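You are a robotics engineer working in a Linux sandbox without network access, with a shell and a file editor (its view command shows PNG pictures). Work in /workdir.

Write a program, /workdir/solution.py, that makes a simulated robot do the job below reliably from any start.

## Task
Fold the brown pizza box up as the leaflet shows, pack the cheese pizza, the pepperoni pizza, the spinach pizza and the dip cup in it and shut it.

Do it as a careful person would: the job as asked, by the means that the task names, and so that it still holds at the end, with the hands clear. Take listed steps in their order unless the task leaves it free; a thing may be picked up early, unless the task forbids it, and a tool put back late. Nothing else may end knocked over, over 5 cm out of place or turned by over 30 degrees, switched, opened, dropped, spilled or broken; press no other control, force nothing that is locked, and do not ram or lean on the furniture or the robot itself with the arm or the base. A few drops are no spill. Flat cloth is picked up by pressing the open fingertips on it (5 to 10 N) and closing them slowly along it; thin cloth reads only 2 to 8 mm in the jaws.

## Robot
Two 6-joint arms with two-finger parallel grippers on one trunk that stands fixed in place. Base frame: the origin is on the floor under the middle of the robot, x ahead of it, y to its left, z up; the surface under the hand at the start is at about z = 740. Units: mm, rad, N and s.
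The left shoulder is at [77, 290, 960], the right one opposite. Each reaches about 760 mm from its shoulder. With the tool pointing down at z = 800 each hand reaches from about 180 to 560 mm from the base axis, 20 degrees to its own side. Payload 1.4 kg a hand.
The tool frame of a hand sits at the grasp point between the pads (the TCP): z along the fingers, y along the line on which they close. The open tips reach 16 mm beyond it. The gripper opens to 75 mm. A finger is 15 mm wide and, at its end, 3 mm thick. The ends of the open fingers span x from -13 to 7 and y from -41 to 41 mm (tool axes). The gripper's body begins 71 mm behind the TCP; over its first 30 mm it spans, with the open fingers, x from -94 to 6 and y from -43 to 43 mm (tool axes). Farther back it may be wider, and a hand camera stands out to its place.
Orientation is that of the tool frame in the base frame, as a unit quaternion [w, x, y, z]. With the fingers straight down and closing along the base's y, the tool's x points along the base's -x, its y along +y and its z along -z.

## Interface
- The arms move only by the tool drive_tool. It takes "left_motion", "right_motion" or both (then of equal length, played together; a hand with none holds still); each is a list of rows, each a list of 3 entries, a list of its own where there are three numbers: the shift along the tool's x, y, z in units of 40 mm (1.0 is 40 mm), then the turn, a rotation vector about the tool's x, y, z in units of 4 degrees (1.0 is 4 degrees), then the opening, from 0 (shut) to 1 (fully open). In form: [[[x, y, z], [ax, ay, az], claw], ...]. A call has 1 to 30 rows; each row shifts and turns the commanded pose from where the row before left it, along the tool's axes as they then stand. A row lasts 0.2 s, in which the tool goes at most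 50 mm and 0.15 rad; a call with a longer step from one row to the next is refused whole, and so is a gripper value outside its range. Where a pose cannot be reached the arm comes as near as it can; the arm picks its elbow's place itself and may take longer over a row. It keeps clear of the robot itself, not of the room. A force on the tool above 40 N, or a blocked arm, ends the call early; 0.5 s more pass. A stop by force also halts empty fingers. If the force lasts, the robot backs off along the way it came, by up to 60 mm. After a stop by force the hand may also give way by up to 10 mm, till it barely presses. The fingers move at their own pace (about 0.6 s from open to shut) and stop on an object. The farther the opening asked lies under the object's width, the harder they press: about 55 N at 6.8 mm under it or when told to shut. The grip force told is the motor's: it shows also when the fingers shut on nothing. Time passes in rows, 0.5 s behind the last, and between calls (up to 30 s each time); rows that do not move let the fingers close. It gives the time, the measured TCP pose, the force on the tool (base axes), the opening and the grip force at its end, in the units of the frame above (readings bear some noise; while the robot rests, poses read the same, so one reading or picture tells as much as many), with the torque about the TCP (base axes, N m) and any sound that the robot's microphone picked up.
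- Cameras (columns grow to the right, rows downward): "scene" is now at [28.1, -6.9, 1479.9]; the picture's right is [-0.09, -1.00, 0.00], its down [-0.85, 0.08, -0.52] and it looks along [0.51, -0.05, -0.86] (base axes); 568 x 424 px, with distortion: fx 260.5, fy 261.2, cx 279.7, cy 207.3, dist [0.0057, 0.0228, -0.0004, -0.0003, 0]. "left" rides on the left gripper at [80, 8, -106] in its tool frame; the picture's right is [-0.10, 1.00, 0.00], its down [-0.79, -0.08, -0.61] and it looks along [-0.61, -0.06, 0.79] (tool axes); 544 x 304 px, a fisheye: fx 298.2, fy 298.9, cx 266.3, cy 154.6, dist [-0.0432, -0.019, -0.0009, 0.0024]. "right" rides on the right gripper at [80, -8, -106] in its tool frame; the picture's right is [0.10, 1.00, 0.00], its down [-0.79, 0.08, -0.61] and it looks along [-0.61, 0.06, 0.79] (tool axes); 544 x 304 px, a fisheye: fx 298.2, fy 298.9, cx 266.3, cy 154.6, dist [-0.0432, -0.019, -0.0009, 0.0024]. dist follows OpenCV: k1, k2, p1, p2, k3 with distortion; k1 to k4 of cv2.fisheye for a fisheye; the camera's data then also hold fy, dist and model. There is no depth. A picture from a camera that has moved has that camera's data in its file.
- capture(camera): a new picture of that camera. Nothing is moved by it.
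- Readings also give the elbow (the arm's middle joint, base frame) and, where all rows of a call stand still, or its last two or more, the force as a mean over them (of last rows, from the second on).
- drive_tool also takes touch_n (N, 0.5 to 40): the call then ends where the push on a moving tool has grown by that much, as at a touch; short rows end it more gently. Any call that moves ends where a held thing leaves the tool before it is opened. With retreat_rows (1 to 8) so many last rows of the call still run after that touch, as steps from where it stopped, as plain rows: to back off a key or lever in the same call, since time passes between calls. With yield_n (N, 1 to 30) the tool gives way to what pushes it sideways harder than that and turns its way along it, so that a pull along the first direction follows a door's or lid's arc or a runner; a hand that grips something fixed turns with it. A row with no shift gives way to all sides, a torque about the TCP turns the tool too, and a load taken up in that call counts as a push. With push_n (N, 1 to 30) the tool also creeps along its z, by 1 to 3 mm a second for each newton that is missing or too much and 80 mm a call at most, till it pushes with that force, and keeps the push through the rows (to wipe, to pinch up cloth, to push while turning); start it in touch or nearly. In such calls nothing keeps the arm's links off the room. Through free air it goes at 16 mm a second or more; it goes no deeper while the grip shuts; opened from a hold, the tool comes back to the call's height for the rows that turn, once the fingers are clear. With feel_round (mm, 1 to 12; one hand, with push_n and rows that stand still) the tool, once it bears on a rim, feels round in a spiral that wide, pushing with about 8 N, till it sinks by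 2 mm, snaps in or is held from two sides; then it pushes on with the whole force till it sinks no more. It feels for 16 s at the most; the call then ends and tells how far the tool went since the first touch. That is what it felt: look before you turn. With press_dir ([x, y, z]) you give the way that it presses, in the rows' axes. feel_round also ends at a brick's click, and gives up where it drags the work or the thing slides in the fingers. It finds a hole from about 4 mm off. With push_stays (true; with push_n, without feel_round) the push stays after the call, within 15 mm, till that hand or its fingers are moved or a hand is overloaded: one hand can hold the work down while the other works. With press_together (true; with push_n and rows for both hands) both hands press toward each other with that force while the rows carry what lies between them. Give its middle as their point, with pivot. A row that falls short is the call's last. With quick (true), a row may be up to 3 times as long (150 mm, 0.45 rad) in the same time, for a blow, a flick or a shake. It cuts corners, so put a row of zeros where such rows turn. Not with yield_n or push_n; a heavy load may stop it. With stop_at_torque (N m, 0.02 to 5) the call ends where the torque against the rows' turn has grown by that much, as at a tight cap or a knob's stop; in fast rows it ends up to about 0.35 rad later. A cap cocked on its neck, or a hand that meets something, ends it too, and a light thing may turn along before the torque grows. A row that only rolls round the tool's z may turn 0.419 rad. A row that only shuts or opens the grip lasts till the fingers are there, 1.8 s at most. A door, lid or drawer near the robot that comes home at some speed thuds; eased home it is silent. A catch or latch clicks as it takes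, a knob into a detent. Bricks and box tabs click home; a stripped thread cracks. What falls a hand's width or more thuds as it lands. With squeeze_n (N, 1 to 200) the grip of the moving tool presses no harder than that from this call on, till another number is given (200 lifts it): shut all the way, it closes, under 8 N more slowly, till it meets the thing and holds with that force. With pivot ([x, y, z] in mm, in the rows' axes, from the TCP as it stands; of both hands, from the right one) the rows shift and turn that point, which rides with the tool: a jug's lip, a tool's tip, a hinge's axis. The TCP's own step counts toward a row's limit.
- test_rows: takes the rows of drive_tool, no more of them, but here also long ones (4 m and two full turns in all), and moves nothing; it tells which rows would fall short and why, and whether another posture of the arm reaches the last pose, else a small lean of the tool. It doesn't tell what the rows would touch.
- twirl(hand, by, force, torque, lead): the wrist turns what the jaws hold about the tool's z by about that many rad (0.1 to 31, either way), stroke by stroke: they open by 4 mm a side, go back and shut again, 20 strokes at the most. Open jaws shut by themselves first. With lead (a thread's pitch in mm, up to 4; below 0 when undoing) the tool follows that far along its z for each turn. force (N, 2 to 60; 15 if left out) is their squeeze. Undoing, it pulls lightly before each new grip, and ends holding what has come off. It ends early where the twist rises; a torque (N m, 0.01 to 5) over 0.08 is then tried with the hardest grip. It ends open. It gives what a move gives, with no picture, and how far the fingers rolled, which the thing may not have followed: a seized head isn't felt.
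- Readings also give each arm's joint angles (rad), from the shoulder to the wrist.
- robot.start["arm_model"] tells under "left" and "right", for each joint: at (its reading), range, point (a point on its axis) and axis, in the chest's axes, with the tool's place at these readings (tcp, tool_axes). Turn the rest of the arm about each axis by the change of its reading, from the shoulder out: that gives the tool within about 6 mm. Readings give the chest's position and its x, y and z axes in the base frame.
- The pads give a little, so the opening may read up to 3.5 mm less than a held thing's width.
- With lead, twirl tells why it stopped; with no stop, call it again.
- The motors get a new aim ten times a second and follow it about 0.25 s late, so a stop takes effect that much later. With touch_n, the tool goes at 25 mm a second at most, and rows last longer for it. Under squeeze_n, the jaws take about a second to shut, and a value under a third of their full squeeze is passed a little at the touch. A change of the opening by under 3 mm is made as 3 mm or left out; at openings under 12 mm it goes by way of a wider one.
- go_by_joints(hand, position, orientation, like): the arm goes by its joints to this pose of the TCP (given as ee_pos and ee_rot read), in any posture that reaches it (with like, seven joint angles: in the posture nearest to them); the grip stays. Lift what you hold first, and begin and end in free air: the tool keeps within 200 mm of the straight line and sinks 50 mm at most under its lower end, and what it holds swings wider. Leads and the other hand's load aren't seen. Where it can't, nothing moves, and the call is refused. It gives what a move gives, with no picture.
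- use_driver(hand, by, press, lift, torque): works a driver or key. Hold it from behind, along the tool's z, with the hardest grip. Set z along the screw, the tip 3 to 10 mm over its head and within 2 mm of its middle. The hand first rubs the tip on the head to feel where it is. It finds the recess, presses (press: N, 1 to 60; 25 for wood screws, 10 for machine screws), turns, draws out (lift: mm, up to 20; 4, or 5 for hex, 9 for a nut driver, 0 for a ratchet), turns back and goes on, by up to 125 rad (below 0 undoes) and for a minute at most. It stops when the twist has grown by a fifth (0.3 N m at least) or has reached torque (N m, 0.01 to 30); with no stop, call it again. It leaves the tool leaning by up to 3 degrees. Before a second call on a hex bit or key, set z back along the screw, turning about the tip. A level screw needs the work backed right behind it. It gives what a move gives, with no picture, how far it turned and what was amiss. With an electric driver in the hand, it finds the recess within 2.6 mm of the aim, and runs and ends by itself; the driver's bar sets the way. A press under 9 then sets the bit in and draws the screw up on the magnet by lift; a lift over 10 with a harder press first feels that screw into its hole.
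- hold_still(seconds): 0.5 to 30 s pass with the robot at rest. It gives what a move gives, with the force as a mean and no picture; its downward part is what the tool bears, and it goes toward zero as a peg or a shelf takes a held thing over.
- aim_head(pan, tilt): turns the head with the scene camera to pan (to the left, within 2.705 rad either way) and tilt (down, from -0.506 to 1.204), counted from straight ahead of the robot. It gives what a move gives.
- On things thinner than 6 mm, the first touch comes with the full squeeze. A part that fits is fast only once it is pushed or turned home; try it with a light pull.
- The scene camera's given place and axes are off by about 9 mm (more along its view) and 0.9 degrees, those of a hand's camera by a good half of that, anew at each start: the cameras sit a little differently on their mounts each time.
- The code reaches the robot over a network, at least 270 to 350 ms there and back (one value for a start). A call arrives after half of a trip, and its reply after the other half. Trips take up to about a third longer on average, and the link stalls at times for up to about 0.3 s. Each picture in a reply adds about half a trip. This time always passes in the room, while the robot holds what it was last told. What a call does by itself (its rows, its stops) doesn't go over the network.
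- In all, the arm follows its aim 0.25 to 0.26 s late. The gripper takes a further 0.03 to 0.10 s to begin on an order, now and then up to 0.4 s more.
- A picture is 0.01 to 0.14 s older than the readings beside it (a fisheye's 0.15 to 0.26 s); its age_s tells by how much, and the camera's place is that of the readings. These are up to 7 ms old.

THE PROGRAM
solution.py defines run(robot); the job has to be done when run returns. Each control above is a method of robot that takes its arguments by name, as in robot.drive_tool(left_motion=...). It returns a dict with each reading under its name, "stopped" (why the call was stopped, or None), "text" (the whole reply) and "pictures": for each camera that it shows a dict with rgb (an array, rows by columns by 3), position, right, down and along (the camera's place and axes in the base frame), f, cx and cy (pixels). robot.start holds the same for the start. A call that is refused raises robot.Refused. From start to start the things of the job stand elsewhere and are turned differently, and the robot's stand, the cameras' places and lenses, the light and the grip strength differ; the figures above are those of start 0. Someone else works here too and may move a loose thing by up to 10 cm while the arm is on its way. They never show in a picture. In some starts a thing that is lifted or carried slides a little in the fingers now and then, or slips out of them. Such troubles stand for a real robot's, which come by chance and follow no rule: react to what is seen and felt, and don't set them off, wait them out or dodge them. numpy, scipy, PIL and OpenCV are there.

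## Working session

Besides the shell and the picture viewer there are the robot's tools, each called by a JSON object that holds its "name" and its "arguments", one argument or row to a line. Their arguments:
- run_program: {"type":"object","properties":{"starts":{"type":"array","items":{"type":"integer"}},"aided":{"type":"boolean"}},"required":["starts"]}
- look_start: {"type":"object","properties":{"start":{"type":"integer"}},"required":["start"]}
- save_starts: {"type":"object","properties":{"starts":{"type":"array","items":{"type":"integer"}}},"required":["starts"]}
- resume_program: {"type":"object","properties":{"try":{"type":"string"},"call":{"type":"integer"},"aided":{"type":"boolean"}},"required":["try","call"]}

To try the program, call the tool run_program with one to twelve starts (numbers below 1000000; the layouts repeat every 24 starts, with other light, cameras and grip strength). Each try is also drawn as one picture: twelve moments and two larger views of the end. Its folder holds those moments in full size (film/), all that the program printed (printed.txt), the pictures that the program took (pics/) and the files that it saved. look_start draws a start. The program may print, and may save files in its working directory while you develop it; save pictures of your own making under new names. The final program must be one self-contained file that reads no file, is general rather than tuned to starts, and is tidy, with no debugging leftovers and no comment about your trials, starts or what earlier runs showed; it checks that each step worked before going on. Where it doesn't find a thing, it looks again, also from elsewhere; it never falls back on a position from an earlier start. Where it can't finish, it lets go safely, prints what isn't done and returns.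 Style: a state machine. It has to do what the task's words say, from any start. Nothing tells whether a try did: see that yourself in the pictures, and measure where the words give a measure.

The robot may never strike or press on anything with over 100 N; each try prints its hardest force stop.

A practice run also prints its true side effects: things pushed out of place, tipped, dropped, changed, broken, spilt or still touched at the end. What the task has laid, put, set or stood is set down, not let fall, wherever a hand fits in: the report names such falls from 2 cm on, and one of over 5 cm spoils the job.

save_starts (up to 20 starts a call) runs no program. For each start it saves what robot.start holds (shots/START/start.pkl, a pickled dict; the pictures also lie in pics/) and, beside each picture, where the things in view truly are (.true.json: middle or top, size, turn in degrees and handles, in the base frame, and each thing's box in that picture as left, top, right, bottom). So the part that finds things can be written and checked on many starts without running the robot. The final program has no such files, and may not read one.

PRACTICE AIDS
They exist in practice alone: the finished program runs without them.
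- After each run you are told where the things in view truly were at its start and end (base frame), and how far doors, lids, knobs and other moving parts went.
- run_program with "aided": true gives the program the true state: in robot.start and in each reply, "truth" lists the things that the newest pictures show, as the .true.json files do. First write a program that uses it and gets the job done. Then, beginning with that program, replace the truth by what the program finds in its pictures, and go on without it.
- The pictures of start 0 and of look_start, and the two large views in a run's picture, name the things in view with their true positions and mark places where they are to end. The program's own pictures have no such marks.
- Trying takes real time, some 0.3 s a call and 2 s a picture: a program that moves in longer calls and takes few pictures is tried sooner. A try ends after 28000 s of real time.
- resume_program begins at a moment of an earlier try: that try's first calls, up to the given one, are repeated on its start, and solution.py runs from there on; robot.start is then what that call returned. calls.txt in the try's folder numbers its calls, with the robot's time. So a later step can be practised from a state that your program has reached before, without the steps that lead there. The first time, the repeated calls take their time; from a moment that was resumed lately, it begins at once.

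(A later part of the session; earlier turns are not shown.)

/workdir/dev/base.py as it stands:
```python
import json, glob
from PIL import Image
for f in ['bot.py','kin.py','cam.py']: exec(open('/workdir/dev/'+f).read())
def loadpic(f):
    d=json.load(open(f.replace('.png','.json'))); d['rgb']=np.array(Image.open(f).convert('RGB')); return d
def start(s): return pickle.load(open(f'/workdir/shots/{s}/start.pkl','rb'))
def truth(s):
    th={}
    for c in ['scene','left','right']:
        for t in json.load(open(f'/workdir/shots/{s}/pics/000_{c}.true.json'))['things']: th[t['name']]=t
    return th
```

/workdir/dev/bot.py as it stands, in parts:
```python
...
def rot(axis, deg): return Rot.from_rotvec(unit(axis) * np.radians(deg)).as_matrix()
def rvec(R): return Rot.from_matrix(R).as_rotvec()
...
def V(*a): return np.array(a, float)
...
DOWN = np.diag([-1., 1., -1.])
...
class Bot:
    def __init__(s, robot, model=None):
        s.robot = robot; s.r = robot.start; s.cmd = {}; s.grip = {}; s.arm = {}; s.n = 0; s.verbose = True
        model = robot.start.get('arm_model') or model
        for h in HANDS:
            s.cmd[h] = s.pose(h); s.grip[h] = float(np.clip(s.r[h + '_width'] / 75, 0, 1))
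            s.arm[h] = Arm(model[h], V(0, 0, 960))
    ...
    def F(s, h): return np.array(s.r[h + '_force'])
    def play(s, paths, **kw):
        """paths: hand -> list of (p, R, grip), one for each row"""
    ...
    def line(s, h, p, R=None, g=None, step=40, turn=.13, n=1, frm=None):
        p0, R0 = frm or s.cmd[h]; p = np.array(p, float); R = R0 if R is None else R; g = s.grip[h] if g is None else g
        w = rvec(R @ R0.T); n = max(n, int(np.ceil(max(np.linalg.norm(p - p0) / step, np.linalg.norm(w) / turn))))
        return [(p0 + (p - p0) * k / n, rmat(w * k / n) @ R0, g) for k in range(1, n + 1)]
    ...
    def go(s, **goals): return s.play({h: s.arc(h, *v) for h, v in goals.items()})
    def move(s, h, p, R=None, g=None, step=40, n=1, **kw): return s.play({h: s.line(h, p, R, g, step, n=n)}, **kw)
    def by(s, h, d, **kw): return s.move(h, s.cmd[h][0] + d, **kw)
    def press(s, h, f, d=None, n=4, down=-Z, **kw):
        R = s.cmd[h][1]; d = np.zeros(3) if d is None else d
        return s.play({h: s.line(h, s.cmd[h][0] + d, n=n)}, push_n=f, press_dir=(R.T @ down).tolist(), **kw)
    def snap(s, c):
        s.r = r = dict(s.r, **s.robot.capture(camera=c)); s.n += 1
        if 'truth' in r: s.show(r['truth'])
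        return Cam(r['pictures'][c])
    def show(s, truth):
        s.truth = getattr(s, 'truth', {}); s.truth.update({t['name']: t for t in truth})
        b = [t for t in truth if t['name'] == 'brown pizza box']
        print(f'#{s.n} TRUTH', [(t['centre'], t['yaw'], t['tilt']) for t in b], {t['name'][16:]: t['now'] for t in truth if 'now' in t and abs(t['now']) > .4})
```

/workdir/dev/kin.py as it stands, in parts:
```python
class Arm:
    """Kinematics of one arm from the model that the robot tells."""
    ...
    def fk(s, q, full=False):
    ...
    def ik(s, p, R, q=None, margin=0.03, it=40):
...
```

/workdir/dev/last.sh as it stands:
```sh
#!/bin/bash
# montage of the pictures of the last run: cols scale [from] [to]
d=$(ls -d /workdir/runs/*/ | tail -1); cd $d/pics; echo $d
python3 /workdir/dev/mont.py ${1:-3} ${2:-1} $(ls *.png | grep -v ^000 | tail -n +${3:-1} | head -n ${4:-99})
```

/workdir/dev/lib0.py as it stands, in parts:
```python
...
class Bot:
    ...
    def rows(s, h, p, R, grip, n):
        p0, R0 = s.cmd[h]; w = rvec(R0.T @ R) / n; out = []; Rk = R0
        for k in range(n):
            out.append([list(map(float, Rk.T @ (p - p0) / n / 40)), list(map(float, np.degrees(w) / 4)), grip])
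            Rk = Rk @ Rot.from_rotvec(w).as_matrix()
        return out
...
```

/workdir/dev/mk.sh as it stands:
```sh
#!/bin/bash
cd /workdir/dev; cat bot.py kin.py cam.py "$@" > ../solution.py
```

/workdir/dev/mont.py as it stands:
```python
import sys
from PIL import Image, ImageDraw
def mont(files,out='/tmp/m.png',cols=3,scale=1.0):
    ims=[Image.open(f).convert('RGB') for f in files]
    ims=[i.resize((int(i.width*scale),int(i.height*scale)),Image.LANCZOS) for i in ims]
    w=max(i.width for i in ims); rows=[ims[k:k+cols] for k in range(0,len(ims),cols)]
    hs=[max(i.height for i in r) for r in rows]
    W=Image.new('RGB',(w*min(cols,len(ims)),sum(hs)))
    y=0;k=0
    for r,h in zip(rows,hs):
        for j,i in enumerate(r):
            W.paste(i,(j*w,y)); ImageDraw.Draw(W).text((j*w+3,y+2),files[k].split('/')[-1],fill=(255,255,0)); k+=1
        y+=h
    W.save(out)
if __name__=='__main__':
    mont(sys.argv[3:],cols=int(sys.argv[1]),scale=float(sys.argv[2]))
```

View /tmp/m.png

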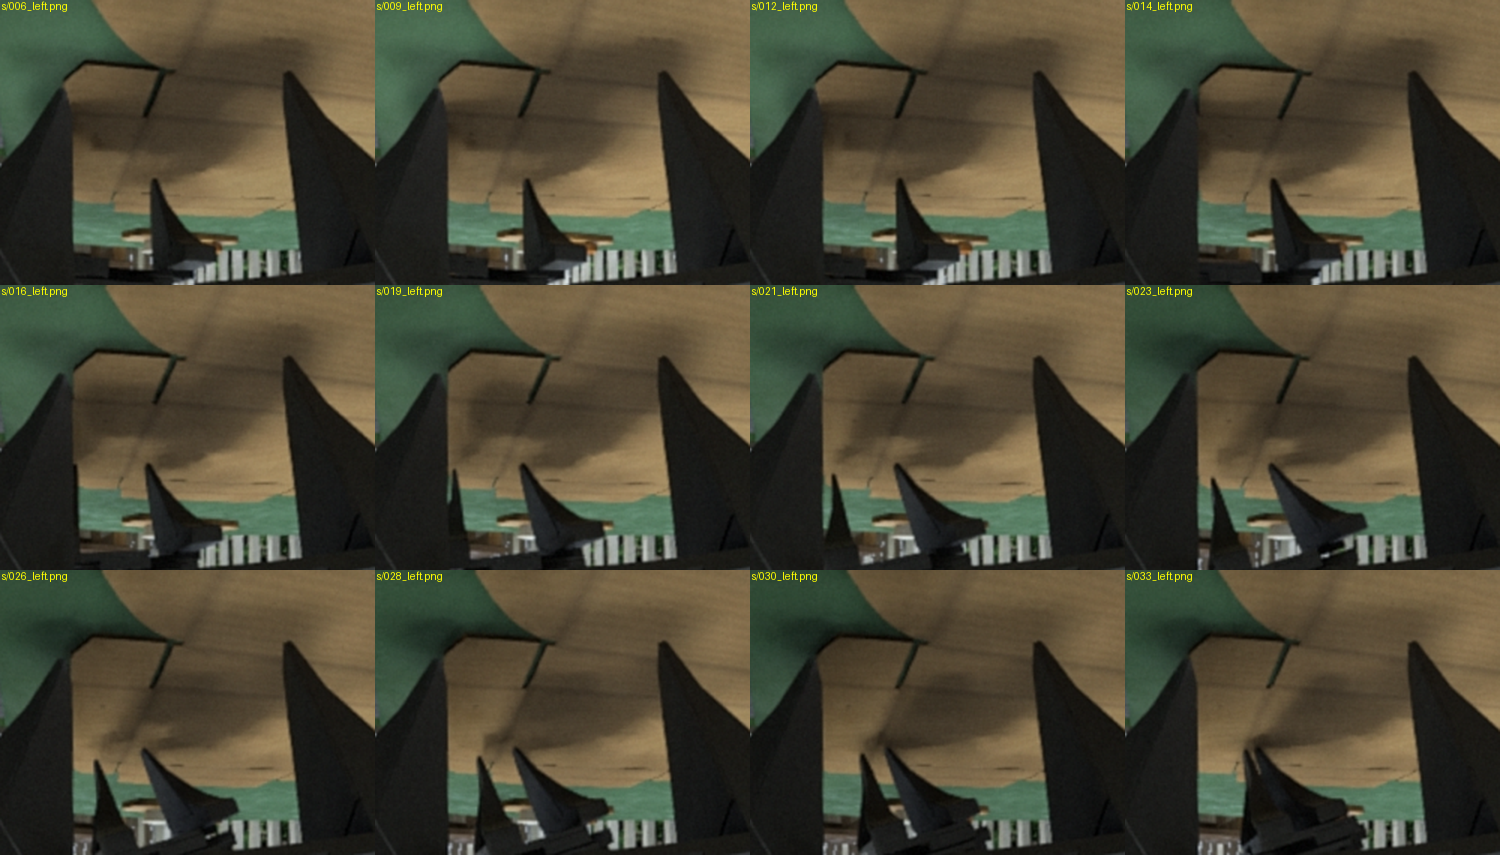

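```bash
cd /workdir/dev; cat > e4.py <<'E'
def run(robot):
    b = Bot(robot); b.show(robot.start['truth'])
    def box():
        t = b.truth['brown pizza box']; return V(*t['centre'][:2], 740), rot(Z, t['yaw'])
    c, B = box()
    W = lambda x, y, z: c + B @ V(x, y, z)
    b.verbose = False
    b.go(left=(V(330, 330, 900), DOWN, 1.), right=(W(0, 0, 50), DOWN, 1.))
    b.by('right', -25 * Z); b.press('right', 8, n=10); b.verbose = True
    b.press('right', 8, V(-38, 120, 0), n=20); b.by('right', 60 * Z)
    b.snap('right'); c, B = box()
    Rl = rot(Z, -45) @ rot(Y, -35) @ DOWN
    tipl = W(0, 60, 3)
    Rr = rot(B @ Y, -25) @ B @ rot(Z, 90) @ DOWN      # closing line along box x
    tcp = lambda tip: tip - 16 * Rr[:, 2]
    b.verbose = False
    b.go(right=(tcp(W(-158, -60, 50)), Rr, 0.))
    b.go(left=(tipl + 40 * Z - 16 * Rl[:, 2], Rl, 1.))
    b.by('left', -30 * Z)
    b.press('left', 15, n=12, push_stays=True)
    b.move('right', tcp(W(-158, -60, -14)))
    b.move('right', tcp(W(-132, -60, -14)))
    b.snap('right')
    def at(a, r=40): a = np.radians(a); return tcp(W(-91.5 - r * np.cos(a), -60, 1.5 + r * np.sin(a)) + 3 * (B @ V(-np.sin(a), 0, -np.cos(a))))
    def sweep(a0, a1): b.play({'right': [(at(a), Rr, 0) for a in np.linspace(a0, a1, 8)]})
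    a0 = -10
    for a1 in (30, 60, 90, 120, 150):
        sweep(a0, a1); print('F', b.F('right')); b.snap('right')
        a0 = max(-10, a1 - 90); sweep(a1, a0); b.snap('right')
    robot.hold_still(seconds=10); b.snap('right')
    robot.hold_still(seconds=30); b.snap('right'); b.snap('scene')
E
./mk.sh e4.py
```

```text
(no output)
```

{"name": "run_program", "arguments": {
  "starts": [5],
  "aided": true
}}

```text
start 5: the program ran to its end; ended at 100 s after 38 calls; force stops 2, the hardest at 47 N; side effects: none; picture: runs/012_start5/film.png
truly, at the start (base frame, mm): brown pizza box middle [475.0, -179.0, 741.0], turned -4.0 degrees; cheese pizza middle [622.0, 470.0, 760.0], turned -140.0 degrees; brown pizza box inside top [475.0, -178.0, 743.0], turned -4.0 degrees; pepperoni pizza middle [465.0, -477.0, 760.0], turned -20.0 degrees; spinach pizza middle [686.0, 393.0, 760.0], turned -60.0 degrees; dip cup middle [552.0, -427.0, 762.0], turned -60.0 degrees; brown pizza box left front ear middle [350.0, -293.0, 741.0], turned to -0.0 degrees (shut 90.0, open 0.0); brown pizza box left side middle [359.0, -170.0, 741.0], turned to 0.0 degrees (shut 90.0, open 0.0); brown pizza box left lid wing middle [388.0, 68.0, 741.0], turned to 0.0 degrees (shut 90.0, open 0.0); brown pizza box left back ear middle [369.0, -51.0, 741.0], turned to 0.0 degrees (shut 90.0, open 0.0); brown pizza box front wall middle [465.0, -300.0, 741.0], turned to -0.0 degrees (shut 90.0, open 0.0); brown pizza box wall top middle [463.0, -327.0, 741.0], turned to -0.0 degrees (shut 90.0, open 0.0); brown pizza box inner wall middle [461.0, -354.0, 741.0], turned to 0.0 degrees (shut 90.0, open 0.0); brown pizza box lid middle [493.0, 56.0, 741.0],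 turned to 0.0 degrees (shut 90.0, open 0.0); brown pizza box back wall middle [484.0, -59.0, 741.0], turned to -0.0 degrees (shut 90.0, open 0.0); brown pizza box lid flap middle [502.0, 167.0, 741.0], turned to 0.0 degrees (shut 90.0, open 0.0)
truly, at the end (base frame, mm): brown pizza box middle [457.0, -83.0, 742.0], turned -2.0 degrees; cheese pizza middle [622.0, 470.0, 760.0], turned -140.0 degrees; brown pizza box inside top [457.0, -82.0, 743.0], turned -2.0 degrees; pepperoni pizza middle [465.0, -477.0, 760.0], turned -20.0 degrees; spinach pizza middle [686.0, 393.0, 760.0], turned -60.0 degrees; dip cup middle [552.0, -427.0, 762.0], turned -60.0 degrees; brown pizza box back wall middle [461.0, 37.0, 742.0], turned to -0.1 degrees (shut 90.0, open 0.0); brown pizza box left side middle [341.0, -79.0, 742.0], turned to -0.4 degrees (shut 90.0, open 0.0); brown pizza box left front ear middle [337.0, -201.0, 742.0], turned to 1.2 degrees (shut 90.0, open 0.0); brown pizza box left back ear middle [346.0, 41.0, 742.0], turned to 1.2 degrees (shut 90.0, open 0.0); brown pizza box right back ear middle [577.0, 33.0, 742.0], turned to -0.0 degrees (shut 90.0, open 0.0); brown pizza box right side middle [572.0, -88.0, 742.0], turned to 1.2 degrees (shut 90.0, open 0.0); brown pizza box front wall middle [452.0, -204.0, 742.0], turned to 0.4 degrees (shut 90.0, open 0.0); brown pizza box lid middle [466.0, 153.0, 742.0], turned to 0.1 degrees (shut 90.0, open 0.0); brown pizza box wall top middle [451.0, -231.0, 742.0], turned to -0.0 degrees (shut 90.0, open 0.0); brown pizza box inner wall middle [450.0, -258.0, 742.0], turned to -0.0 degrees (shut 90.0, open 0.0)
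truly, parts that move: brown pizza box left front ear turns from 90 (shut) to 0 (open) degrees: -0 at the start, -0 to 1.9 on the way, 1.2 at the end; brown pizza box left side turns from 90 (shut) to 0 (open) degrees: 0 at the start, -11.2 to 1.4 on the way, -0.4 at the end; brown pizza box left lid wing turns from 90 (shut) to 0 (open) degrees: 0 at the start, 0 to 0 on the way, 0 at the end; brown pizza box left back ear turns from 90 (shut) to 0 (open) degrees: 0 at the start, 0 to 1.7 on the way, 1.2 at the end; brown pizza box front wall turns from 90 (shut) to 0 (open) degrees: -0 at the start, -0 to 0.8 on the way, 0.4 at the end; brown pizza box wall top turns from 90 (shut) to 0 (open) degrees: -0 at the start, -0 to -0 on the way, -0 at the end; brown pizza box inner wall turns from 90 (shut) to 0 (open) degrees: 0 at the start, 0 to 0 on the way, -0 at the end; brown pizza box lid turns from 90 (shut) to 0 (open) degrees: 0 at the start, 0 to 1.5 on the way, 0.1 at the end
#0 TRUTH [([475.0, -179.0, 741.0], -4.0, 0)] {}
#4 t=11.2 right at [442.  -66.6 760.4] err [ 3.6 -8.3  2.5] rot [-1.3 -0.6  1.1] F [-2.7 -6.5  9.6] w 74.5 0.1 
#5 t=12.4 right at [442.2 -58.1 809.7] err [  0.2   8.5 -10.7] rot [ 0.1 -0.8  0.5] F [ 0.2  0.1 -2.4] w 75.0 0.2 
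#6 TRUTH [([443.0, -78.0, 742.0], -4.0, 0)] {}
#13 TRUTH [([448.0, -82.0, 741.0], -4.0, 0)] {}
F [-0.1  0.6 -2.7]
#15 TRUTH [([450.0, -84.0, 741.0], -4.0, 0)] {'left side': 1.4}
   !! ['stopped in row 8 (right hand): the force on the tool passed its limit at 47 N (the readings are from after the stop); the commanded pose is now the measured one']
#17 TRUTH [([450.0, -84.0, 743.0], -3.0, 1)] {'back wall': -1.9, 'left side': -6.8, 'left front ear': 1.5, 'left back ear': 1.7, 'right side': 1.1, 'lid': 1.5, 'front wall': 0.7}
   !! ['stopped in row 3 (right hand): the force on the tool passed its limit at 42 N (the readings are from after the stop); the commanded pose is now the measured one']
F [-7.8  0.6 14.8]
#19 TRUTH [([450.0, -84.0, 745.0], -3.0, 1)] {'back wall': -2.1, 'left side': -11.2, 'left front ear': 1.9, 'left back ear': 1.5, 'right side': 1.4, 'lid': 1.4, 'front wall': 0.8}
#21 TRUTH [([454.0, -84.0, 742.0], -3.0, 0)] {'left front ear': 1.3, 'left back ear': 1.3, 'right side': 1.2, 'front wall': 0.5}
F [-2.3 -1.3  0.6]
#23 TRUTH [([457.0, -83.0, 742.0], -2.0, 0)] {'left front ear': 1.2, 'left back ear': 1.2, 'right side': 1.2}
#25 TRUTH [([457.0, -83.0, 742.0], -2.0, 0)] {'left front ear': 1.2, 'left back ear': 1.2, 'right side': 1.2}
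F [-3.  -2.2  2.5]
#27 TRUTH [([457.0, -83.0, 742.0], -2.0, 0)] {'left front ear': 1.2, 'left back ear': 1.2, 'right side': 1.2}
#29 TRUTH [([457.0, -83.0, 742.0], -2.0, 0)] {'left front ear': 1.2, 'left back ear': 1.2, 'right side': 1.2}
F [-2.4 -2.2  2.4]
#31 TRUTH [([457.0, -83.0, 742.0], -2.0, 0)] {'left front ear': 1.2, 'left back ear': 1.2, 'right side': 1.2}
#33 TRUTH [([457.0, -83.0, 742.0], -2.0, 0)] {'left front ear': 1.2, 'left back ear': 1.2, 'right side': 1.2}
#34 TRUTH [([457.0, -83.0, 742.0], -2.0, 0)] {'left front ear': 1.2, 'left back ear': 1.2, 'right side': 1.2}
#35 TRUTH [([457.0, -83.0, 742.0], -2.0, 0)] {'left front ear': 1.2, 'left back ear': 1.2, 'right side': 1.2}
#36 TRUTH [([457.0, -83.0, 742.0], -2.0, 0)] {'left front ear': 1.2, 'left back ear': 1.2, 'right side': 1.2}
```

```bash
cd /workdir/dev; ./last.sh 5 0.6
```

```text
/workdir/runs/012_start5/
```

View /tmp/m.png

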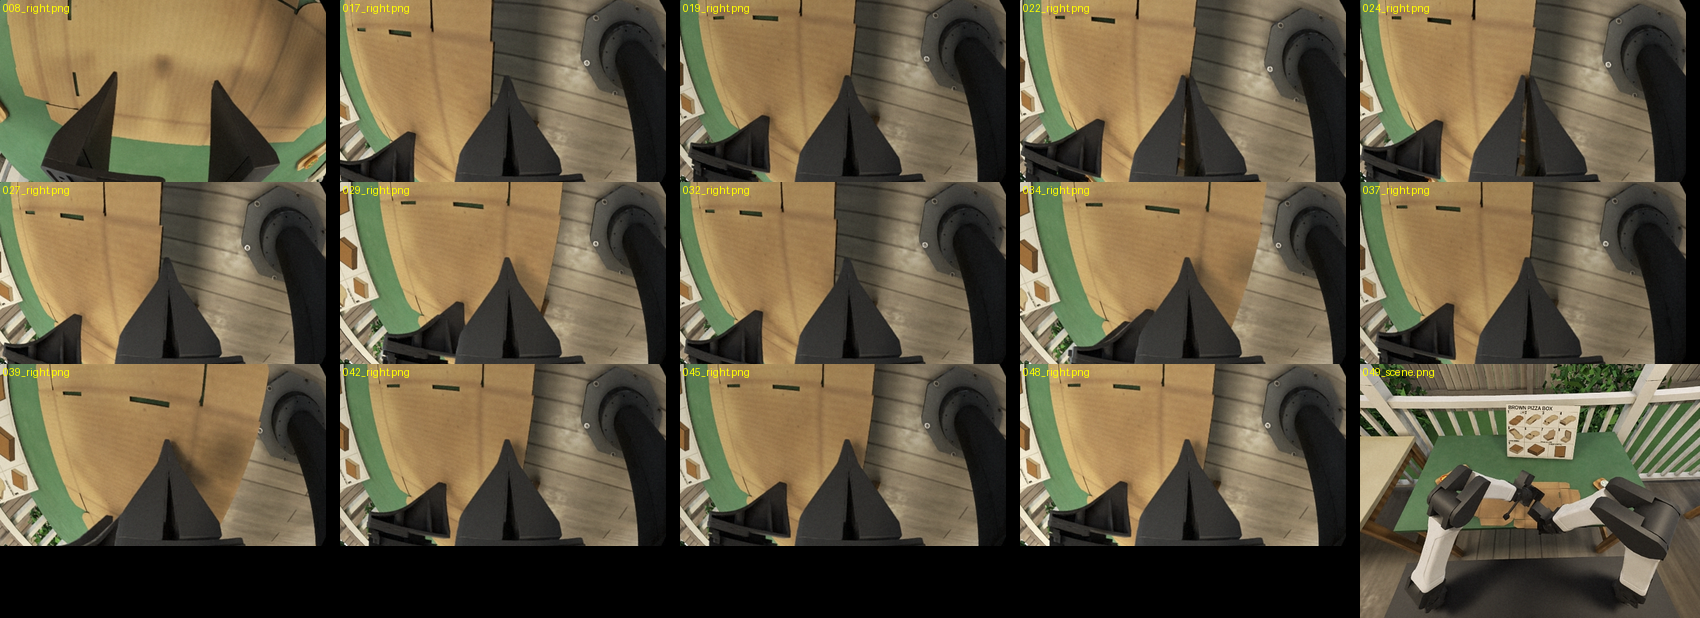

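```bash
cd /workdir/dev; python3 - <<'E'
s=open('e4.py').read()
s=s.replace("V(-38, 120, 0)","V(-62, 130, 0)").replace("rot(B @ Y, -25)","rot(B @ Y, -33)")
s=s.replace("""    b.move('right', tcp(W(-158, -60, -14)))
    b.move('right', tcp(W(-132, -60, -14)))
""","""    b.snap('right'); c, B = box()
    b.move('right', tcp(W(-162, -60, -22)))
    b.move('right', tcp(W(-124, -60, -22)))
""").replace("r=40","r=30").replace("a0 = -10","a0 = -30").replace("max(-10, a1 - 90)","max(-30, a1 - 100)").replace("(30, 60, 90, 120, 150)","(10, 40, 70, 100, 130)")
open('e4.py','w').write(s)
E
./mk.sh e4.py
```

```text
(no output)
```

{"name": "run_program", "arguments": {
  "starts": [5],
  "aided": true
}}

```text
start 5: the program ran to its end; ended at 103 s after 39 calls; force stops 0; side effects: pizza box is still touched; pizza box back is still touched; picture: runs/013_start5/film.png
truly, at the start (base frame, mm): brown pizza box middle [475.0, -179.0, 741.0], turned -4.0 degrees; cheese pizza middle [622.0, 470.0, 760.0], turned -140.0 degrees; brown pizza box inside top [475.0, -178.0, 743.0], turned -4.0 degrees; pepperoni pizza middle [465.0, -477.0, 760.0], turned -20.0 degrees; spinach pizza middle [686.0, 393.0, 760.0], turned -60.0 degrees; dip cup middle [552.0, -427.0, 762.0], turned -60.0 degrees; brown pizza box left front ear middle [350.0, -293.0, 741.0], turned to -0.0 degrees (shut 90.0, open 0.0); brown pizza box left side middle [359.0, -170.0, 741.0], turned to 0.0 degrees (shut 90.0, open 0.0); brown pizza box left lid wing middle [388.0, 68.0, 741.0], turned to 0.0 degrees (shut 90.0, open 0.0); brown pizza box left back ear middle [369.0, -51.0, 741.0], turned to 0.0 degrees (shut 90.0, open 0.0); brown pizza box front wall middle [465.0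, -300.0, 741.0], turned to -0.0 degrees (shut 90.0, open 0.0); brown pizza box wall top middle [463.0, -327.0, 741.0], turned to -0.0 degrees (shut 90.0, open 0.0); brown pizza box inner wall middle [461.0, -354.0, 741.0], turned to 0.0 degrees (shut 90.0, open 0.0); brown pizza box lid middle [493.0, 56.0, 741.0], turned to 0.0 degrees (shut 90.0, open 0.0); brown pizza box back wall middle [484.0, -59.0, 741.0], turned to -0.0 degrees (shut 90.0, open 0.0); brown pizza box lid flap middle [502.0, 167.0, 741.0], turned to 0.0 degrees (shut 90.0, open 0.0)
truly, at the end (base frame, mm): brown pizza box middle [440.0, -75.0, 741.0], turned -2.0 degrees; cheese pizza middle [622.0, 470.0, 760.0], turned -140.0 degrees; brown pizza box inside top [440.0, -74.0, 743.0], turned -2.0 degrees; pepperoni pizza middle [465.0, -477.0, 760.0], turned -20.0 degrees; spinach pizza middle [686.0, 393.0, 760.0], turned -60.0 degrees; dip cup middle [552.0, -427.0, 762.0], turned -60.0 degrees; brown pizza box back wall middle [443.0, 45.0, 741.0], turned to 0.0 degrees (shut 90.0, open 0.0); brown pizza box left side middle [324.0, -72.0, 741.0], turned to -0.1 degrees (shut 90.0, open 0.0); brown pizza box left front ear middle [321.0, -195.0, 742.0], turned to 1.3 degrees (shut 90.0, open 0.0); brown pizza box left back ear middle [328.0, 48.0, 742.0], turned to 1.2 degrees (shut 90.0, open 0.0); brown pizza box right back ear middle [559.0, 41.0, 742.0], turned to 0.3 degrees (shut 90.0, open 0.0); brown pizza box right side middle [555.0, -79.0, 742.0], turned to 1.4 degrees (shut 90.0, open 0.0); brown pizza box front wall middle [436.0, -196.0, 742.0], turned to 1.0 degrees (shut 90.0, open 0.0); brown pizza box lid middle [446.0, 161.0, 741.0], turned to 0.0 degrees (shut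 90.0, open 0.0); brown pizza box wall top middle [436.0, -224.0, 742.0], turned to -0.0 degrees (shut 90.0, open 0.0); brown pizza box left lid wing middle [341.0, 167.0, 742.0], turned to 0.0 degrees (shut 90.0, open 0.0)
truly, parts that move: brown pizza box left front ear turns from 90 (shut) to 0 (open) degrees: -0 at the start, -0 to 2 on the way, 1.3 at the end; brown pizza box left side turns from 90 (shut) to 0 (open) degrees: 0 at the start, -38.3 to 8.7 on the way, -0.1 at the end; brown pizza box left lid wing turns from 90 (shut) to 0 (open) degrees: 0 at the start, 0 to 0 on the way, 0 at the end; brown pizza box left back ear turns from 90 (shut) to 0 (open) degrees: 0 at the start, 0 to 3.5 on the way, 1.2 at the end; brown pizza box front wall turns from 90 (shut) to 0 (open) degrees: -0 at the start, -0 to 1.5 on the way, 1 at the end; brown pizza box wall top turns from 90 (shut) to 0 (open) degrees: -0 at the start, -0 to -0 on the way, -0 at the end; brown pizza box inner wall turns from 90 (shut) to 0 (open) degrees: 0 at the start, 0 to 0 on the way, 0 at the end; brown pizza box lid turns from 90 (shut) to 0 (open) degrees: 0 at the start, 0 to 0.5 on the way, 0 at the end
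#0 TRUTH [([475.0, -179.0, 741.0], -4.0, 0)] {}
#4 t=11.2 right at [419.1 -55.6 760.7] err [ 4.7 -7.3  2.8] rot [-1.1 -0.8  1. ] F [-0.7 -6.2 10.7] w 74.5 0.1 
#5 t=12.4 right at [417.9 -47.9 810.7] err [ -1.2   7.7 -10. ] rot [ 0.1 -0.8  0.5] F [ 0.1 -0.2 -2.4] w 75.0 0.2 
#6 TRUTH [([420.0, -66.0, 742.0], -5.0, 0)] {}
   !! ["right hand out of reach, approached as far as the arm can: row 13 (row 13: the arm would meet the robot's body; short by 8.0 mm and 0.07 rad)"]
#11 TRUTH [([425.0, -70.0, 741.0], -5.0, 0)] {}
   !! ["right hand out of reach, approached as far as the arm can: row 2 (row 2: the arm would meet the robot's body; short by 20.0 mm and 0.0 rad)"]
#14 TRUTH [([433.0, -72.0, 741.0], -4.0, 0)] {}
F [-1.   1.1 -7.5]
#16 TRUTH [([438.0, -74.0, 741.0], -3.0, 0)] {'left side': 8.6}
#18 TRUTH [([440.0, -75.0, 741.0], -3.0, 0)] {}
F [-0.3  0.9 -2.9]
#20 TRUTH [([443.0, -77.0, 741.0], -2.0, 0)] {}
#22 TRUTH [([439.0, -76.0, 749.0], -2.0, 3)] {'back wall': -2.1, 'left side': -38.3, 'left front ear': 2.0, 'left back ear': 3.4, 'right side': 3.1, 'front wall': 1.5}
F [-0.2  0.8 -3.1]
#24 TRUTH [([440.0, -75.0, 742.0], -2.0, 0)] {'left front ear': 1.3, 'left back ear': 1.4, 'front wall': 1.0, 'right side': 1.4}
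#26 TRUTH [([436.0, -74.0, 748.0], -1.0, 3)] {'back wall': -1.7, 'left side': -37.6, 'left front ear': 1.3, 'left back ear': 3.1, 'right side': 2.7, 'front wall': 1.2}
F [-2.2 -2.5 -0.6]
#28 TRUTH [([438.0, -74.0, 742.0], -1.0, 0)] {'left front ear': 1.3, 'left back ear': 1.4, 'front wall': 1.0, 'right side': 1.4}
#30 TRUTH [([438.0, -74.0, 743.0], -1.0, 1)] {'back wall': -0.6, 'left side': -8.9, 'left front ear': 1.3, 'left back ear': 2.5, 'right side': 1.4, 'front wall': 1.0}
F [-2.3 -2.2  1.5]
#32 TRUTH [([439.0, -74.0, 742.0], -1.0, 0)] {'left front ear': 1.3, 'left back ear': 1.2, 'front wall': 1.0, 'right side': 1.4}
#34 TRUTH [([439.0, -74.0, 742.0], -1.0, 0)] {'left front ear': 1.3, 'left back ear': 1.2, 'right side': 1.4, 'front wall': 1.0}
#35 TRUTH [([439.0, -74.0, 742.0], -1.0, 0)] {'left front ear': 1.3, 'left back ear': 1.2, 'right side': 1.4, 'front wall': 1.0}
#36 TRUTH [([440.0, -75.0, 741.0], -2.0, 0)] {'left front ear': 1.3, 'left back ear': 1.2, 'right side': 1.4, 'front wall': 1.0}
#37 TRUTH [([440.0, -75.0, 741.0], -2.0, 0)] {'left front ear': 1.3, 'left back ear': 1.2, 'right side': 1.4, 'front wall': 1.0}
```

```bash
cd /workdir/dev; ./last.sh 5 0.6
```

```text
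/workdir/runs/013_start5/
```

View /tmp/m.png

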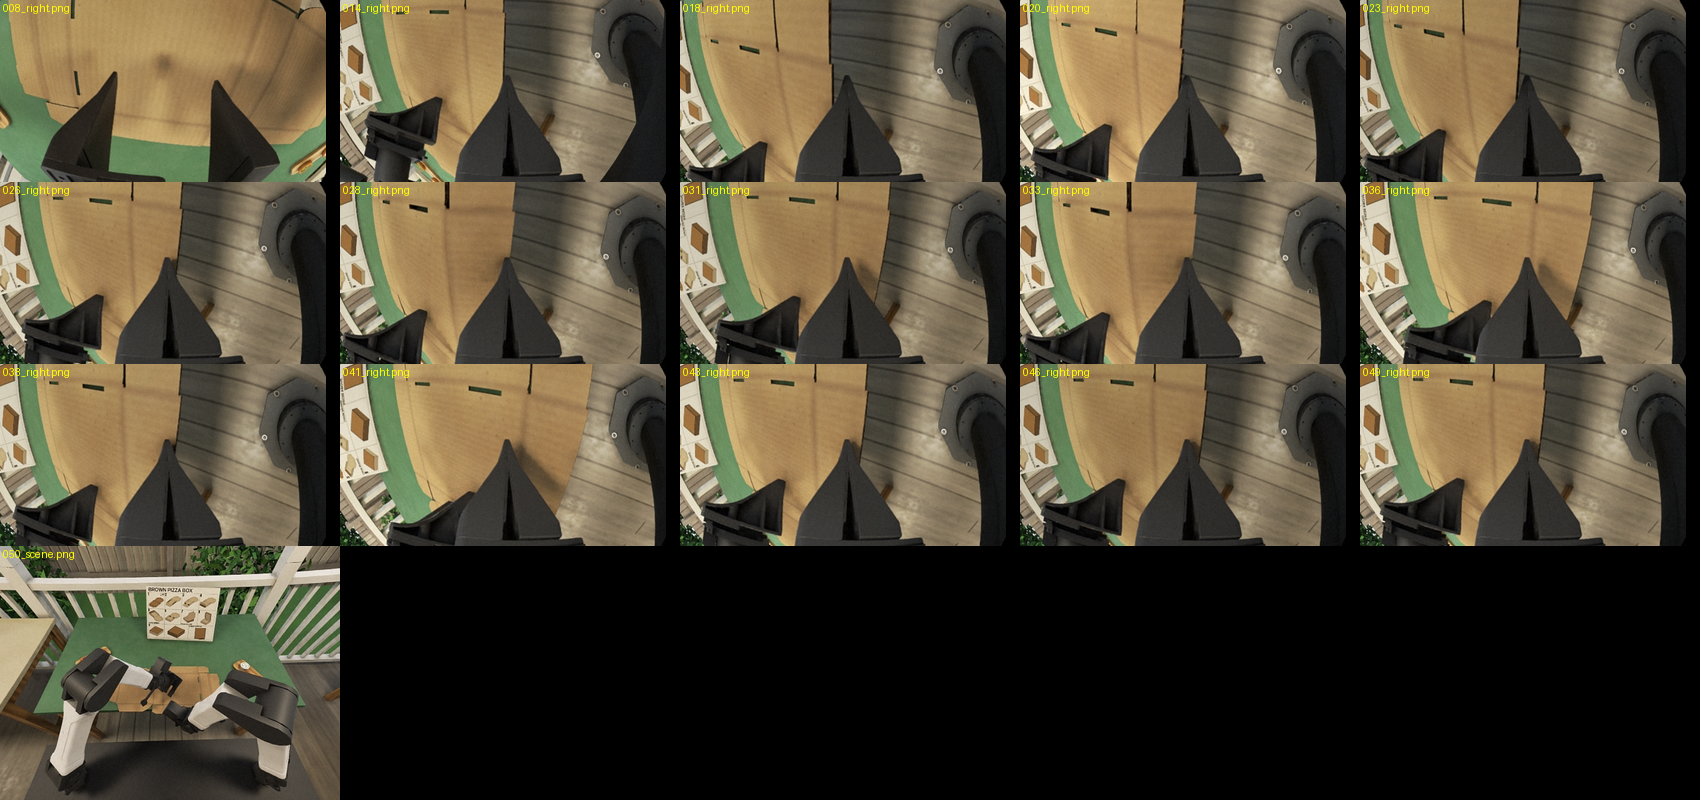

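```bash
cd /workdir/dev; cat > e5.py <<'E'
def run(robot):
    b = Bot(robot); b.verbose = False
    b.go(left=(V(200, 600, 950), rot(Z, 50) @ DOWN, 1.), right=(V(420, -250, 880), DOWN, 1.))
    rng = np.random.default_rng(0); A = b.arm['right']; log = []
    while len(log) < 400:
        az = rng.uniform(-10, 75); z = rng.uniform(750, 900)
        R = rot(Z, az) @ rot(Y, -rng.uniform(-30, 60)) @ rot(X, rng.uniform(-45, 45)) @ DOWN @ rot(Z, rng.uniform(-110, 110))
        d = rot(Z, az) @ X
        ps = [V(60, -300, z) + r * d for r in np.arange(440, 140, -12.)]
        qs = []; keep = []; q = None
        for p in ps:
            q, e = A.ik(p, R, q)
            if e < 1: qs.append(q); keep.append(p)
            elif keep: break
        if len(keep) < 8: continue
        p0, R0 = b.cmd['right']; rows = []
        for p in keep:
            rows.append([(R0.T @ (p - p0) / 40).tolist(), (np.degrees(rvec(R0.T @ R)) / 4).tolist(), 1]); p0, R0 = p, R
        r = robot.test_rows(right_motion=rows)
        log.append((R, keep, qs, r['text']))
    pickle.dump(log, open('selfcol.pkl', 'wb'))
    for l in log[:6]: print(l[3][:250])
E
./mk.sh e5.py
```

```text
(no output)
```

{"name": "run_program", "arguments": {
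  "starts": [12],
  "aided": true
}}

```text
start 12: the program ran to its end; ended at 149 s after 401 calls; force stops 0; side effects: none; picture: runs/014_start12/film.png
truly, at the start (base frame, mm): brown pizza box middle [496.0, 67.0, 741.0], turned 29.0 degrees; cheese pizza middle [571.0, 489.0, 760.0], turned 71.0 degrees; brown pizza box inside top [496.0, 69.0, 743.0], turned 29.0 degrees; pepperoni pizza middle [508.0, -423.0, 760.0], turned 3.0 degrees; spinach pizza middle [476.0, 521.0, 760.0], turned 151.0 degrees; dip cup middle [569.0, -343.0, 762.0], turned -37.0 degrees; brown pizza box lid flap middle [330.0, 372.0, 741.0], turned to 0.0 degrees (shut 90.0, open 0.0); serving board middle [523.0, 505.0, 746.0], turned 71.0 degrees; brown pizza box right lid wing middle [475.0, 328.0, 741.0], turned to 0.0 degrees (shut 90.0, open 0.0); brown pizza box lid middle [383.0, 275.0, 741.0], turned to 0.0 degrees (shut 90.0, open 0.0); serving board middle [539.0, -383.0, 746.0], turned -37.0 degrees; brown pizza box left lid wing middle [289.0, 227.0, 741.0], turned to 0.0 degrees (shut 90.0, open 0.0)
truly, at the end (base frame, mm): brown pizza box middle [496.0, 67.0, 741.0], turned 29.0 degrees; cheese pizza middle [571.0, 489.0, 760.0], turned 71.0 degrees; brown pizza box inside top [496.0, 69.0, 743.0], turned 29.0 degrees; pepperoni pizza middle [508.0, -423.0, 760.0], turned 3.0 degrees; spinach pizza middle [476.0, 521.0, 760.0], turned 151.0 degrees; dip cup middle [569.0, -343.0, 762.0], turned -37.0 degrees; brown pizza box left front ear middle [454.0, -96.0, 741.0], turned to -0.0 degrees (shut 90.0, open 0.0); serving board middle [539.0, -383.0, 746.0], turned -37.0 degrees; brown pizza box inner wall middle [580.0,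 -87.0, 741.0], turned to 0.0 degrees (shut 90.0, open 0.0); brown pizza box wall top middle [567.0, -63.0, 741.0], turned to -0.0 degrees (shut 90.0, open 0.0); brown pizza box front wall middle [554.0, -39.0, 741.0], turned to -0.0 degrees (shut 90.0, open 0.0); brown pizza box left side middle [395.0, 12.0, 741.0], turned to 0.0 degrees (shut 90.0, open 0.0); brown pizza box lid flap middle [330.0, 372.0, 741.0], turned to 0.0 degrees (shut 90.0, open 0.0); brown pizza box right front ear middle [657.0, 15.0, 741.0], turned to -0.0 degrees (shut 90.0, open 0.0); serving board middle [523.0, 505.0, 746.0], turned 71.0 degrees; brown pizza box left back ear middle [338.0, 117.0, 741.0], turned to 0.0 degrees (shut 90.0, open 0.0)
truly, parts that move: brown pizza box lid flap turns from 90 (shut) to 0 (open) degrees: 0 at the start, 0 to 0 on the way, 0 at the end; brown pizza box right lid wing turns from 90 (shut) to 0 (open) degrees: 0 at the start, 0 to 0 on the way, 0 at the end; brown pizza box lid turns from 90 (shut) to 0 (open) degrees: 0 at the start, 0 to 0 on the way, 0 at the end; brown pizza box left lid wing turns from 90 (shut) to 0 (open) degrees: 0 at the start, 0 to 0 on the way, 0 at the end; brown pizza box left front ear turns from 90 (shut) to 0 (open) degrees: -0 at the start, -0 to -0 on the way, -0 at the end; brown pizza box inner wall turns from 90 (shut) to 0 (open) degrees: 0 at the start, 0 to 0 on the way, 0 at the end; brown pizza box wall top turns from 90 (shut) to 0 (open) degrees: -0 at the start, -0 to -0 on the way, -0 at the end; brown pizza box front wall turns from 90 (shut) to 0 (open) degrees: -0 at the start, -0 to -0 on the way, -0 at the end
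right hand would fall short: row 3, 4, 5, 6, 7, 8, 9, 10, 11, 12, 13, 14, 15, 16, 17 (row 3: the arm would meet the robot's body; short by 4.0 mm and 0.0 rad; no clear posture reaches the last pose from here)
right hand would fall short: row 7, 8, 9, 10, 11, 12, 13, 14, 15, 16, 17, 18, 19, 20, 21 (row 7: the arm would meet the robot's body; short by 4.0 mm and 0.0 rad; no clear posture reaches the last pose from here)
right hand would fall short: row 1, 2, 3, 4, 5, 6, 7, 8, 9, 10, 11, 12, 13, 14, 15, 16, 17, 18, 19, 20, 21, 22 (row 1: the arm would meet the robot's body; short by 114.0 mm and 0.314 rad; no clear posture reaches the last pose from here)
right hand would fall short: row 22, 23, 24, 25 (row 22: the arm would meet the robot's body; short by 10.0 mm and 0.0 rad; no clear posture reaches the last pose from here; it does with the tool turned by [-0.436, 0.192, -0.227] rad about the base a
right hand would fall short: row 17, 18, 19, 20, 21, 22, 23 (row 17: the arm would meet the robot's body; short by 8.0 mm and 0.0 rad; no clear posture reaches the last pose from here; it does with the tool turned by [-0.14, 0.506, 0.017] rad about t
right hand would fall short: row 21, 22, 23, 24, 25 (row 21: the arm would meet the robot's body; short by 6.0 mm and 0.0 rad; no clear posture reaches the last pose from here; it does with the tool turned by [0.192, 0.192, 0.454] rad about the base
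```

```bash
cd /workdir/dev; python3 - <<'E'
exec(open('/workdir/dev/base.py').read())
import re,glob
f=glob.glob('/workdir/runs/014*/**/selfcol.pkl',recursive=True); print(f)
log=pickle.load(open(f[0],'rb')); A=Arm(start(12)['arm_model']['right'],V(0,0,960))
D=[]
for R,keep,qs,t in log:
    m=re.search(r"\(row (\d+): the arm would meet",t)
    if m and int(m[1])>1:
        k=int(m[1])-1; q=(qs[k]+qs[k-1])/2; p,R,pts,ax=A.fk(q,True)
        D.append(np.r_[q,p,pts[3],pts[4],p+R@V(80,-8,-106),pts[2],p+R@V(-94,0,-80)])
D=np.array(D); print(len(D), sum('meet' not in l[3] for l in log))
im=np.full((700,1750,3),255,np.uint8)
for j,(nm,o) in enumerate([('tcp',6),('J4',9),('J5',12),('cam',15),('elbow',18)]):
    ox=j*350
    for v in range(-400,101,100):
        cv2.line(im,(ox+int((100-v)*.6),0),(ox+int((100-v)*.6),340),(220,220,220)); 
    for v in range(-100,501,100):
        cv2.line(im,(ox,int((450-v)*.6)),(ox+330,int((450-v)*.6)),(220,220,220)); cv2.putText(im,str(v),(ox,int((450-v)*.6)),0,.3,(0,0,0))
    for v in range(700,1300,100): cv2.line(im,(ox,350+int((1280-v)*.6)),(ox+330,350+int((1280-v)*.6)),(220,220,220)); cv2.putText(im,str(v),(ox,350+int((1280-v)*.6)),0,.3,(0,0,0))
    cv2.putText(im,nm,(ox+30,15),0,.5,(0,0,0))
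    for d in D:
        x,y,z=d[o:o+3]; col=(int(np.clip((d[2]-1.6)*200,0,255)),0,int(np.clip(255-(d[2]-1.6)*200,0,255)))
        cv2.circle(im,(ox+int((100-y)*.6),int((450-x)*.6)),2,col,-1)
        cv2.circle(im,(ox+int(np.hypot(x-60,y+300)*.6),350+int((1280-z)*.6)),2,col,-1)
Image.fromarray(im).save('/tmp/a.png')
np.save('D.npy',D)
print(np.round(np.percentile(D[:,:6],[0,10,25,50,75,90,100],axis=0),2).tolist())
E
```

```text
['/workdir/runs/014_start12/selfcol.pkl']
241 118
[[-0.81, -1.25, 1.05, -1.11, 0.4, -1.89], [-0.18, -0.32, 1.93, -0.35, 0.92, -1.21], [0.29, 0.0, 2.28, -0.05, 1.15, -0.58], [0.7, 0.22, 2.54, 0.41, 1.55, 0.05], [0.94, 0.44, 2.74, 0.83, 1.99, 0.86], [1.12, 0.66, 2.87, 1.06, 2.33, 1.44], [1.5, 1.1, 3.02, 1.48, 2.74, 2.01]]
```

View /tmp/a.png

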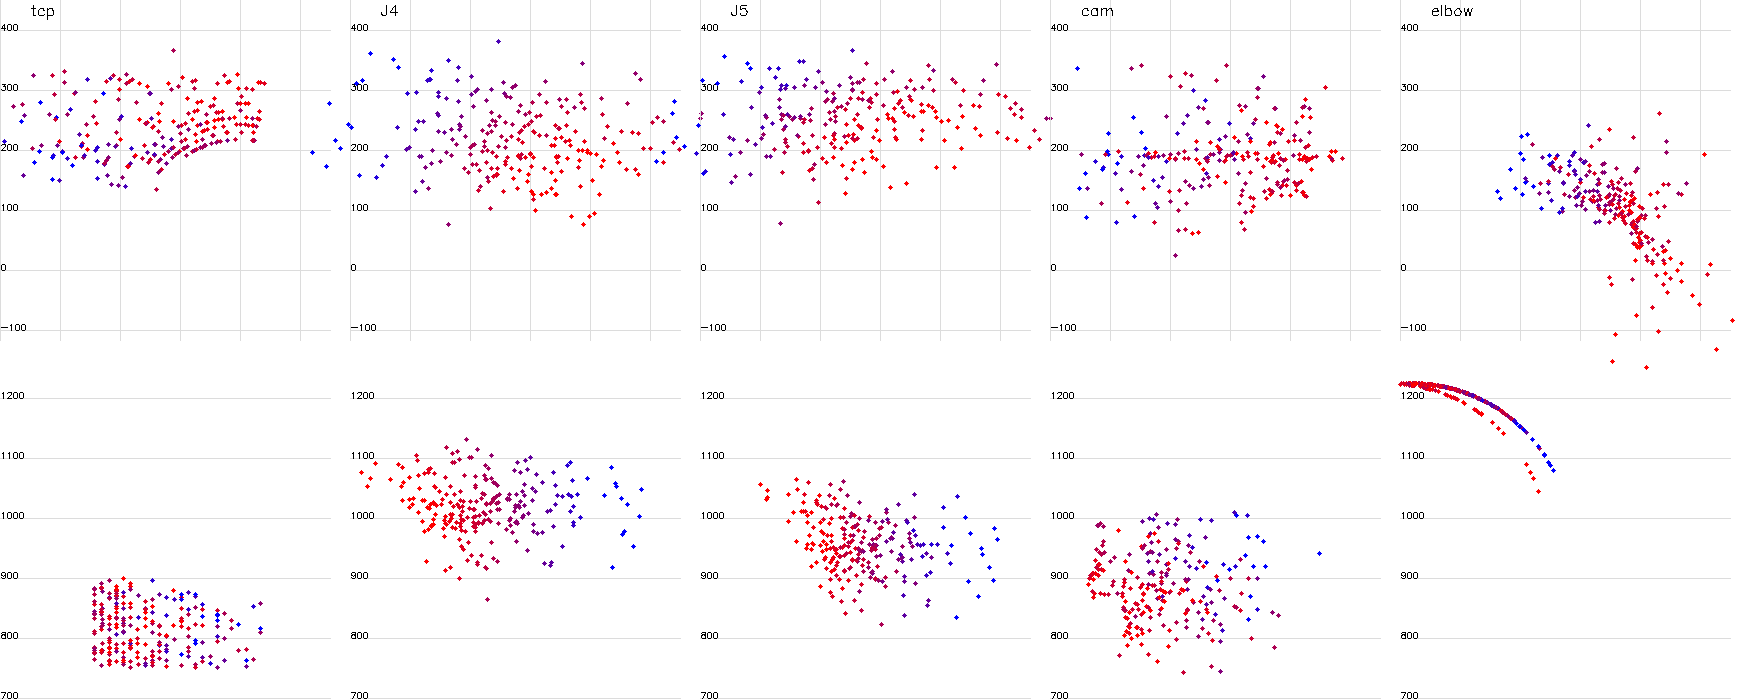

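```bash
cd /workdir/dev; python3 - <<'E'
exec(open('/workdir/dev/base.py').read())
import re,glob
from scipy.optimize import minimize
log=pickle.load(open(glob.glob('/workdir/runs/014*/selfcol.pkl')[0],'rb')); A=Arm(start(12)['arm_model']['right'],V(0,0,960))
D=np.load('D.npy')
loc=np.array([[80,-8,-106],[0,0,10],[-90,40,-80],[-90,-40,-80],[0,40,-80],[0,-40,-80]],float)
def pts(q):
    p,R,P,ax=A.fk(q,True); return np.r_[p+loc@R.T,P[3:5]]
ok=[]
for R,keep,qs,t in log:
    m=re.search(r"\(row (\d+): the arm would meet",t)
    n=int(m[1])-1 if m else (len(qs) if 'short' not in t else 0)
    ok+= [pts(q) for q in qs[:n]]
ok=np.array(ok); B=np.array([pts(d[:6]) for d in D]); print(ok.shape)
for j,nm in enumerate(['cam','tip','b1','b2','b3','b4','J4','J5']):
    print(nm,[ (z,int(ok[:,j][(ok[:,j,2]>=z)&(ok[:,j,2]<z+25),0].min())) for z in range(750,1050,25) if ((ok[:,j,2]>=z)&(ok[:,j,2]<z+25)).any()])
im=np.full((420,1600,3),255,np.uint8)
for j in range(8):
    f=lambda p:(j*200+int(p[0]*.5),int((1100-p[2])))
    for p in ok[:,j]: cv2.circle(im,f(p),1,(180,220,180),-1)
    for p in B[:,j]: cv2.circle(im,f(p),2,(255,0,0),-1)
    for x in (0,100,200,300): cv2.line(im,f([x,0,1100]),f([x,0,700]),(200,200,200))
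for z in (800,900,1000): cv2.line(im,(0,1100-z),(1600,1100-z),(200,200,200))
Image.fromarray(im).save('/tmp/a.png')
E
```

```text
(6201, 8, 3)
cam [(750, 163), (775, 190), (800, 186), (825, 183), (850, 115), (875, 63), (900, 27), (925, 88), (950, 66), (975, 98), (1000, 129)]
tip [(750, 154), (775, 177), (800, 174), (825, 137), (850, 135), (875, 136)]
b1 [(750, 174), (775, 183), (800, 179), (825, 180), (850, 177), (875, 170), (900, 69), (925, 85), (950, 135), (975, 114), (1000, 129)]
b2 [(750, 223), (775, 240), (800, 231), (825, 184), (850, 175), (875, 131), (900, 137), (925, 144), (950, 128), (975, 155), (1000, 170)]
b3 [(750, 242), (775, 187), (800, 176), (825, 178), (850, 167), (875, 154), (900, 128), (925, 102), (950, 115), (975, 159)]
b4 [(750, 261), (775, 188), (800, 173), (825, 174), (850, 177), (875, 167), (900, 126), (925, 104), (950, 121), (975, 179)]
J4 [(850, 210), (875, 242), (900, 163), (925, 156), (950, 156), (975, 139), (1000, 128), (1025, 105)]
J5 [(800, 257), (825, 213), (850, 217), (875, 183), (900, 186), (925, 204), (950, 159), (975, 118), (1000, 105), (1025, 81)]
```

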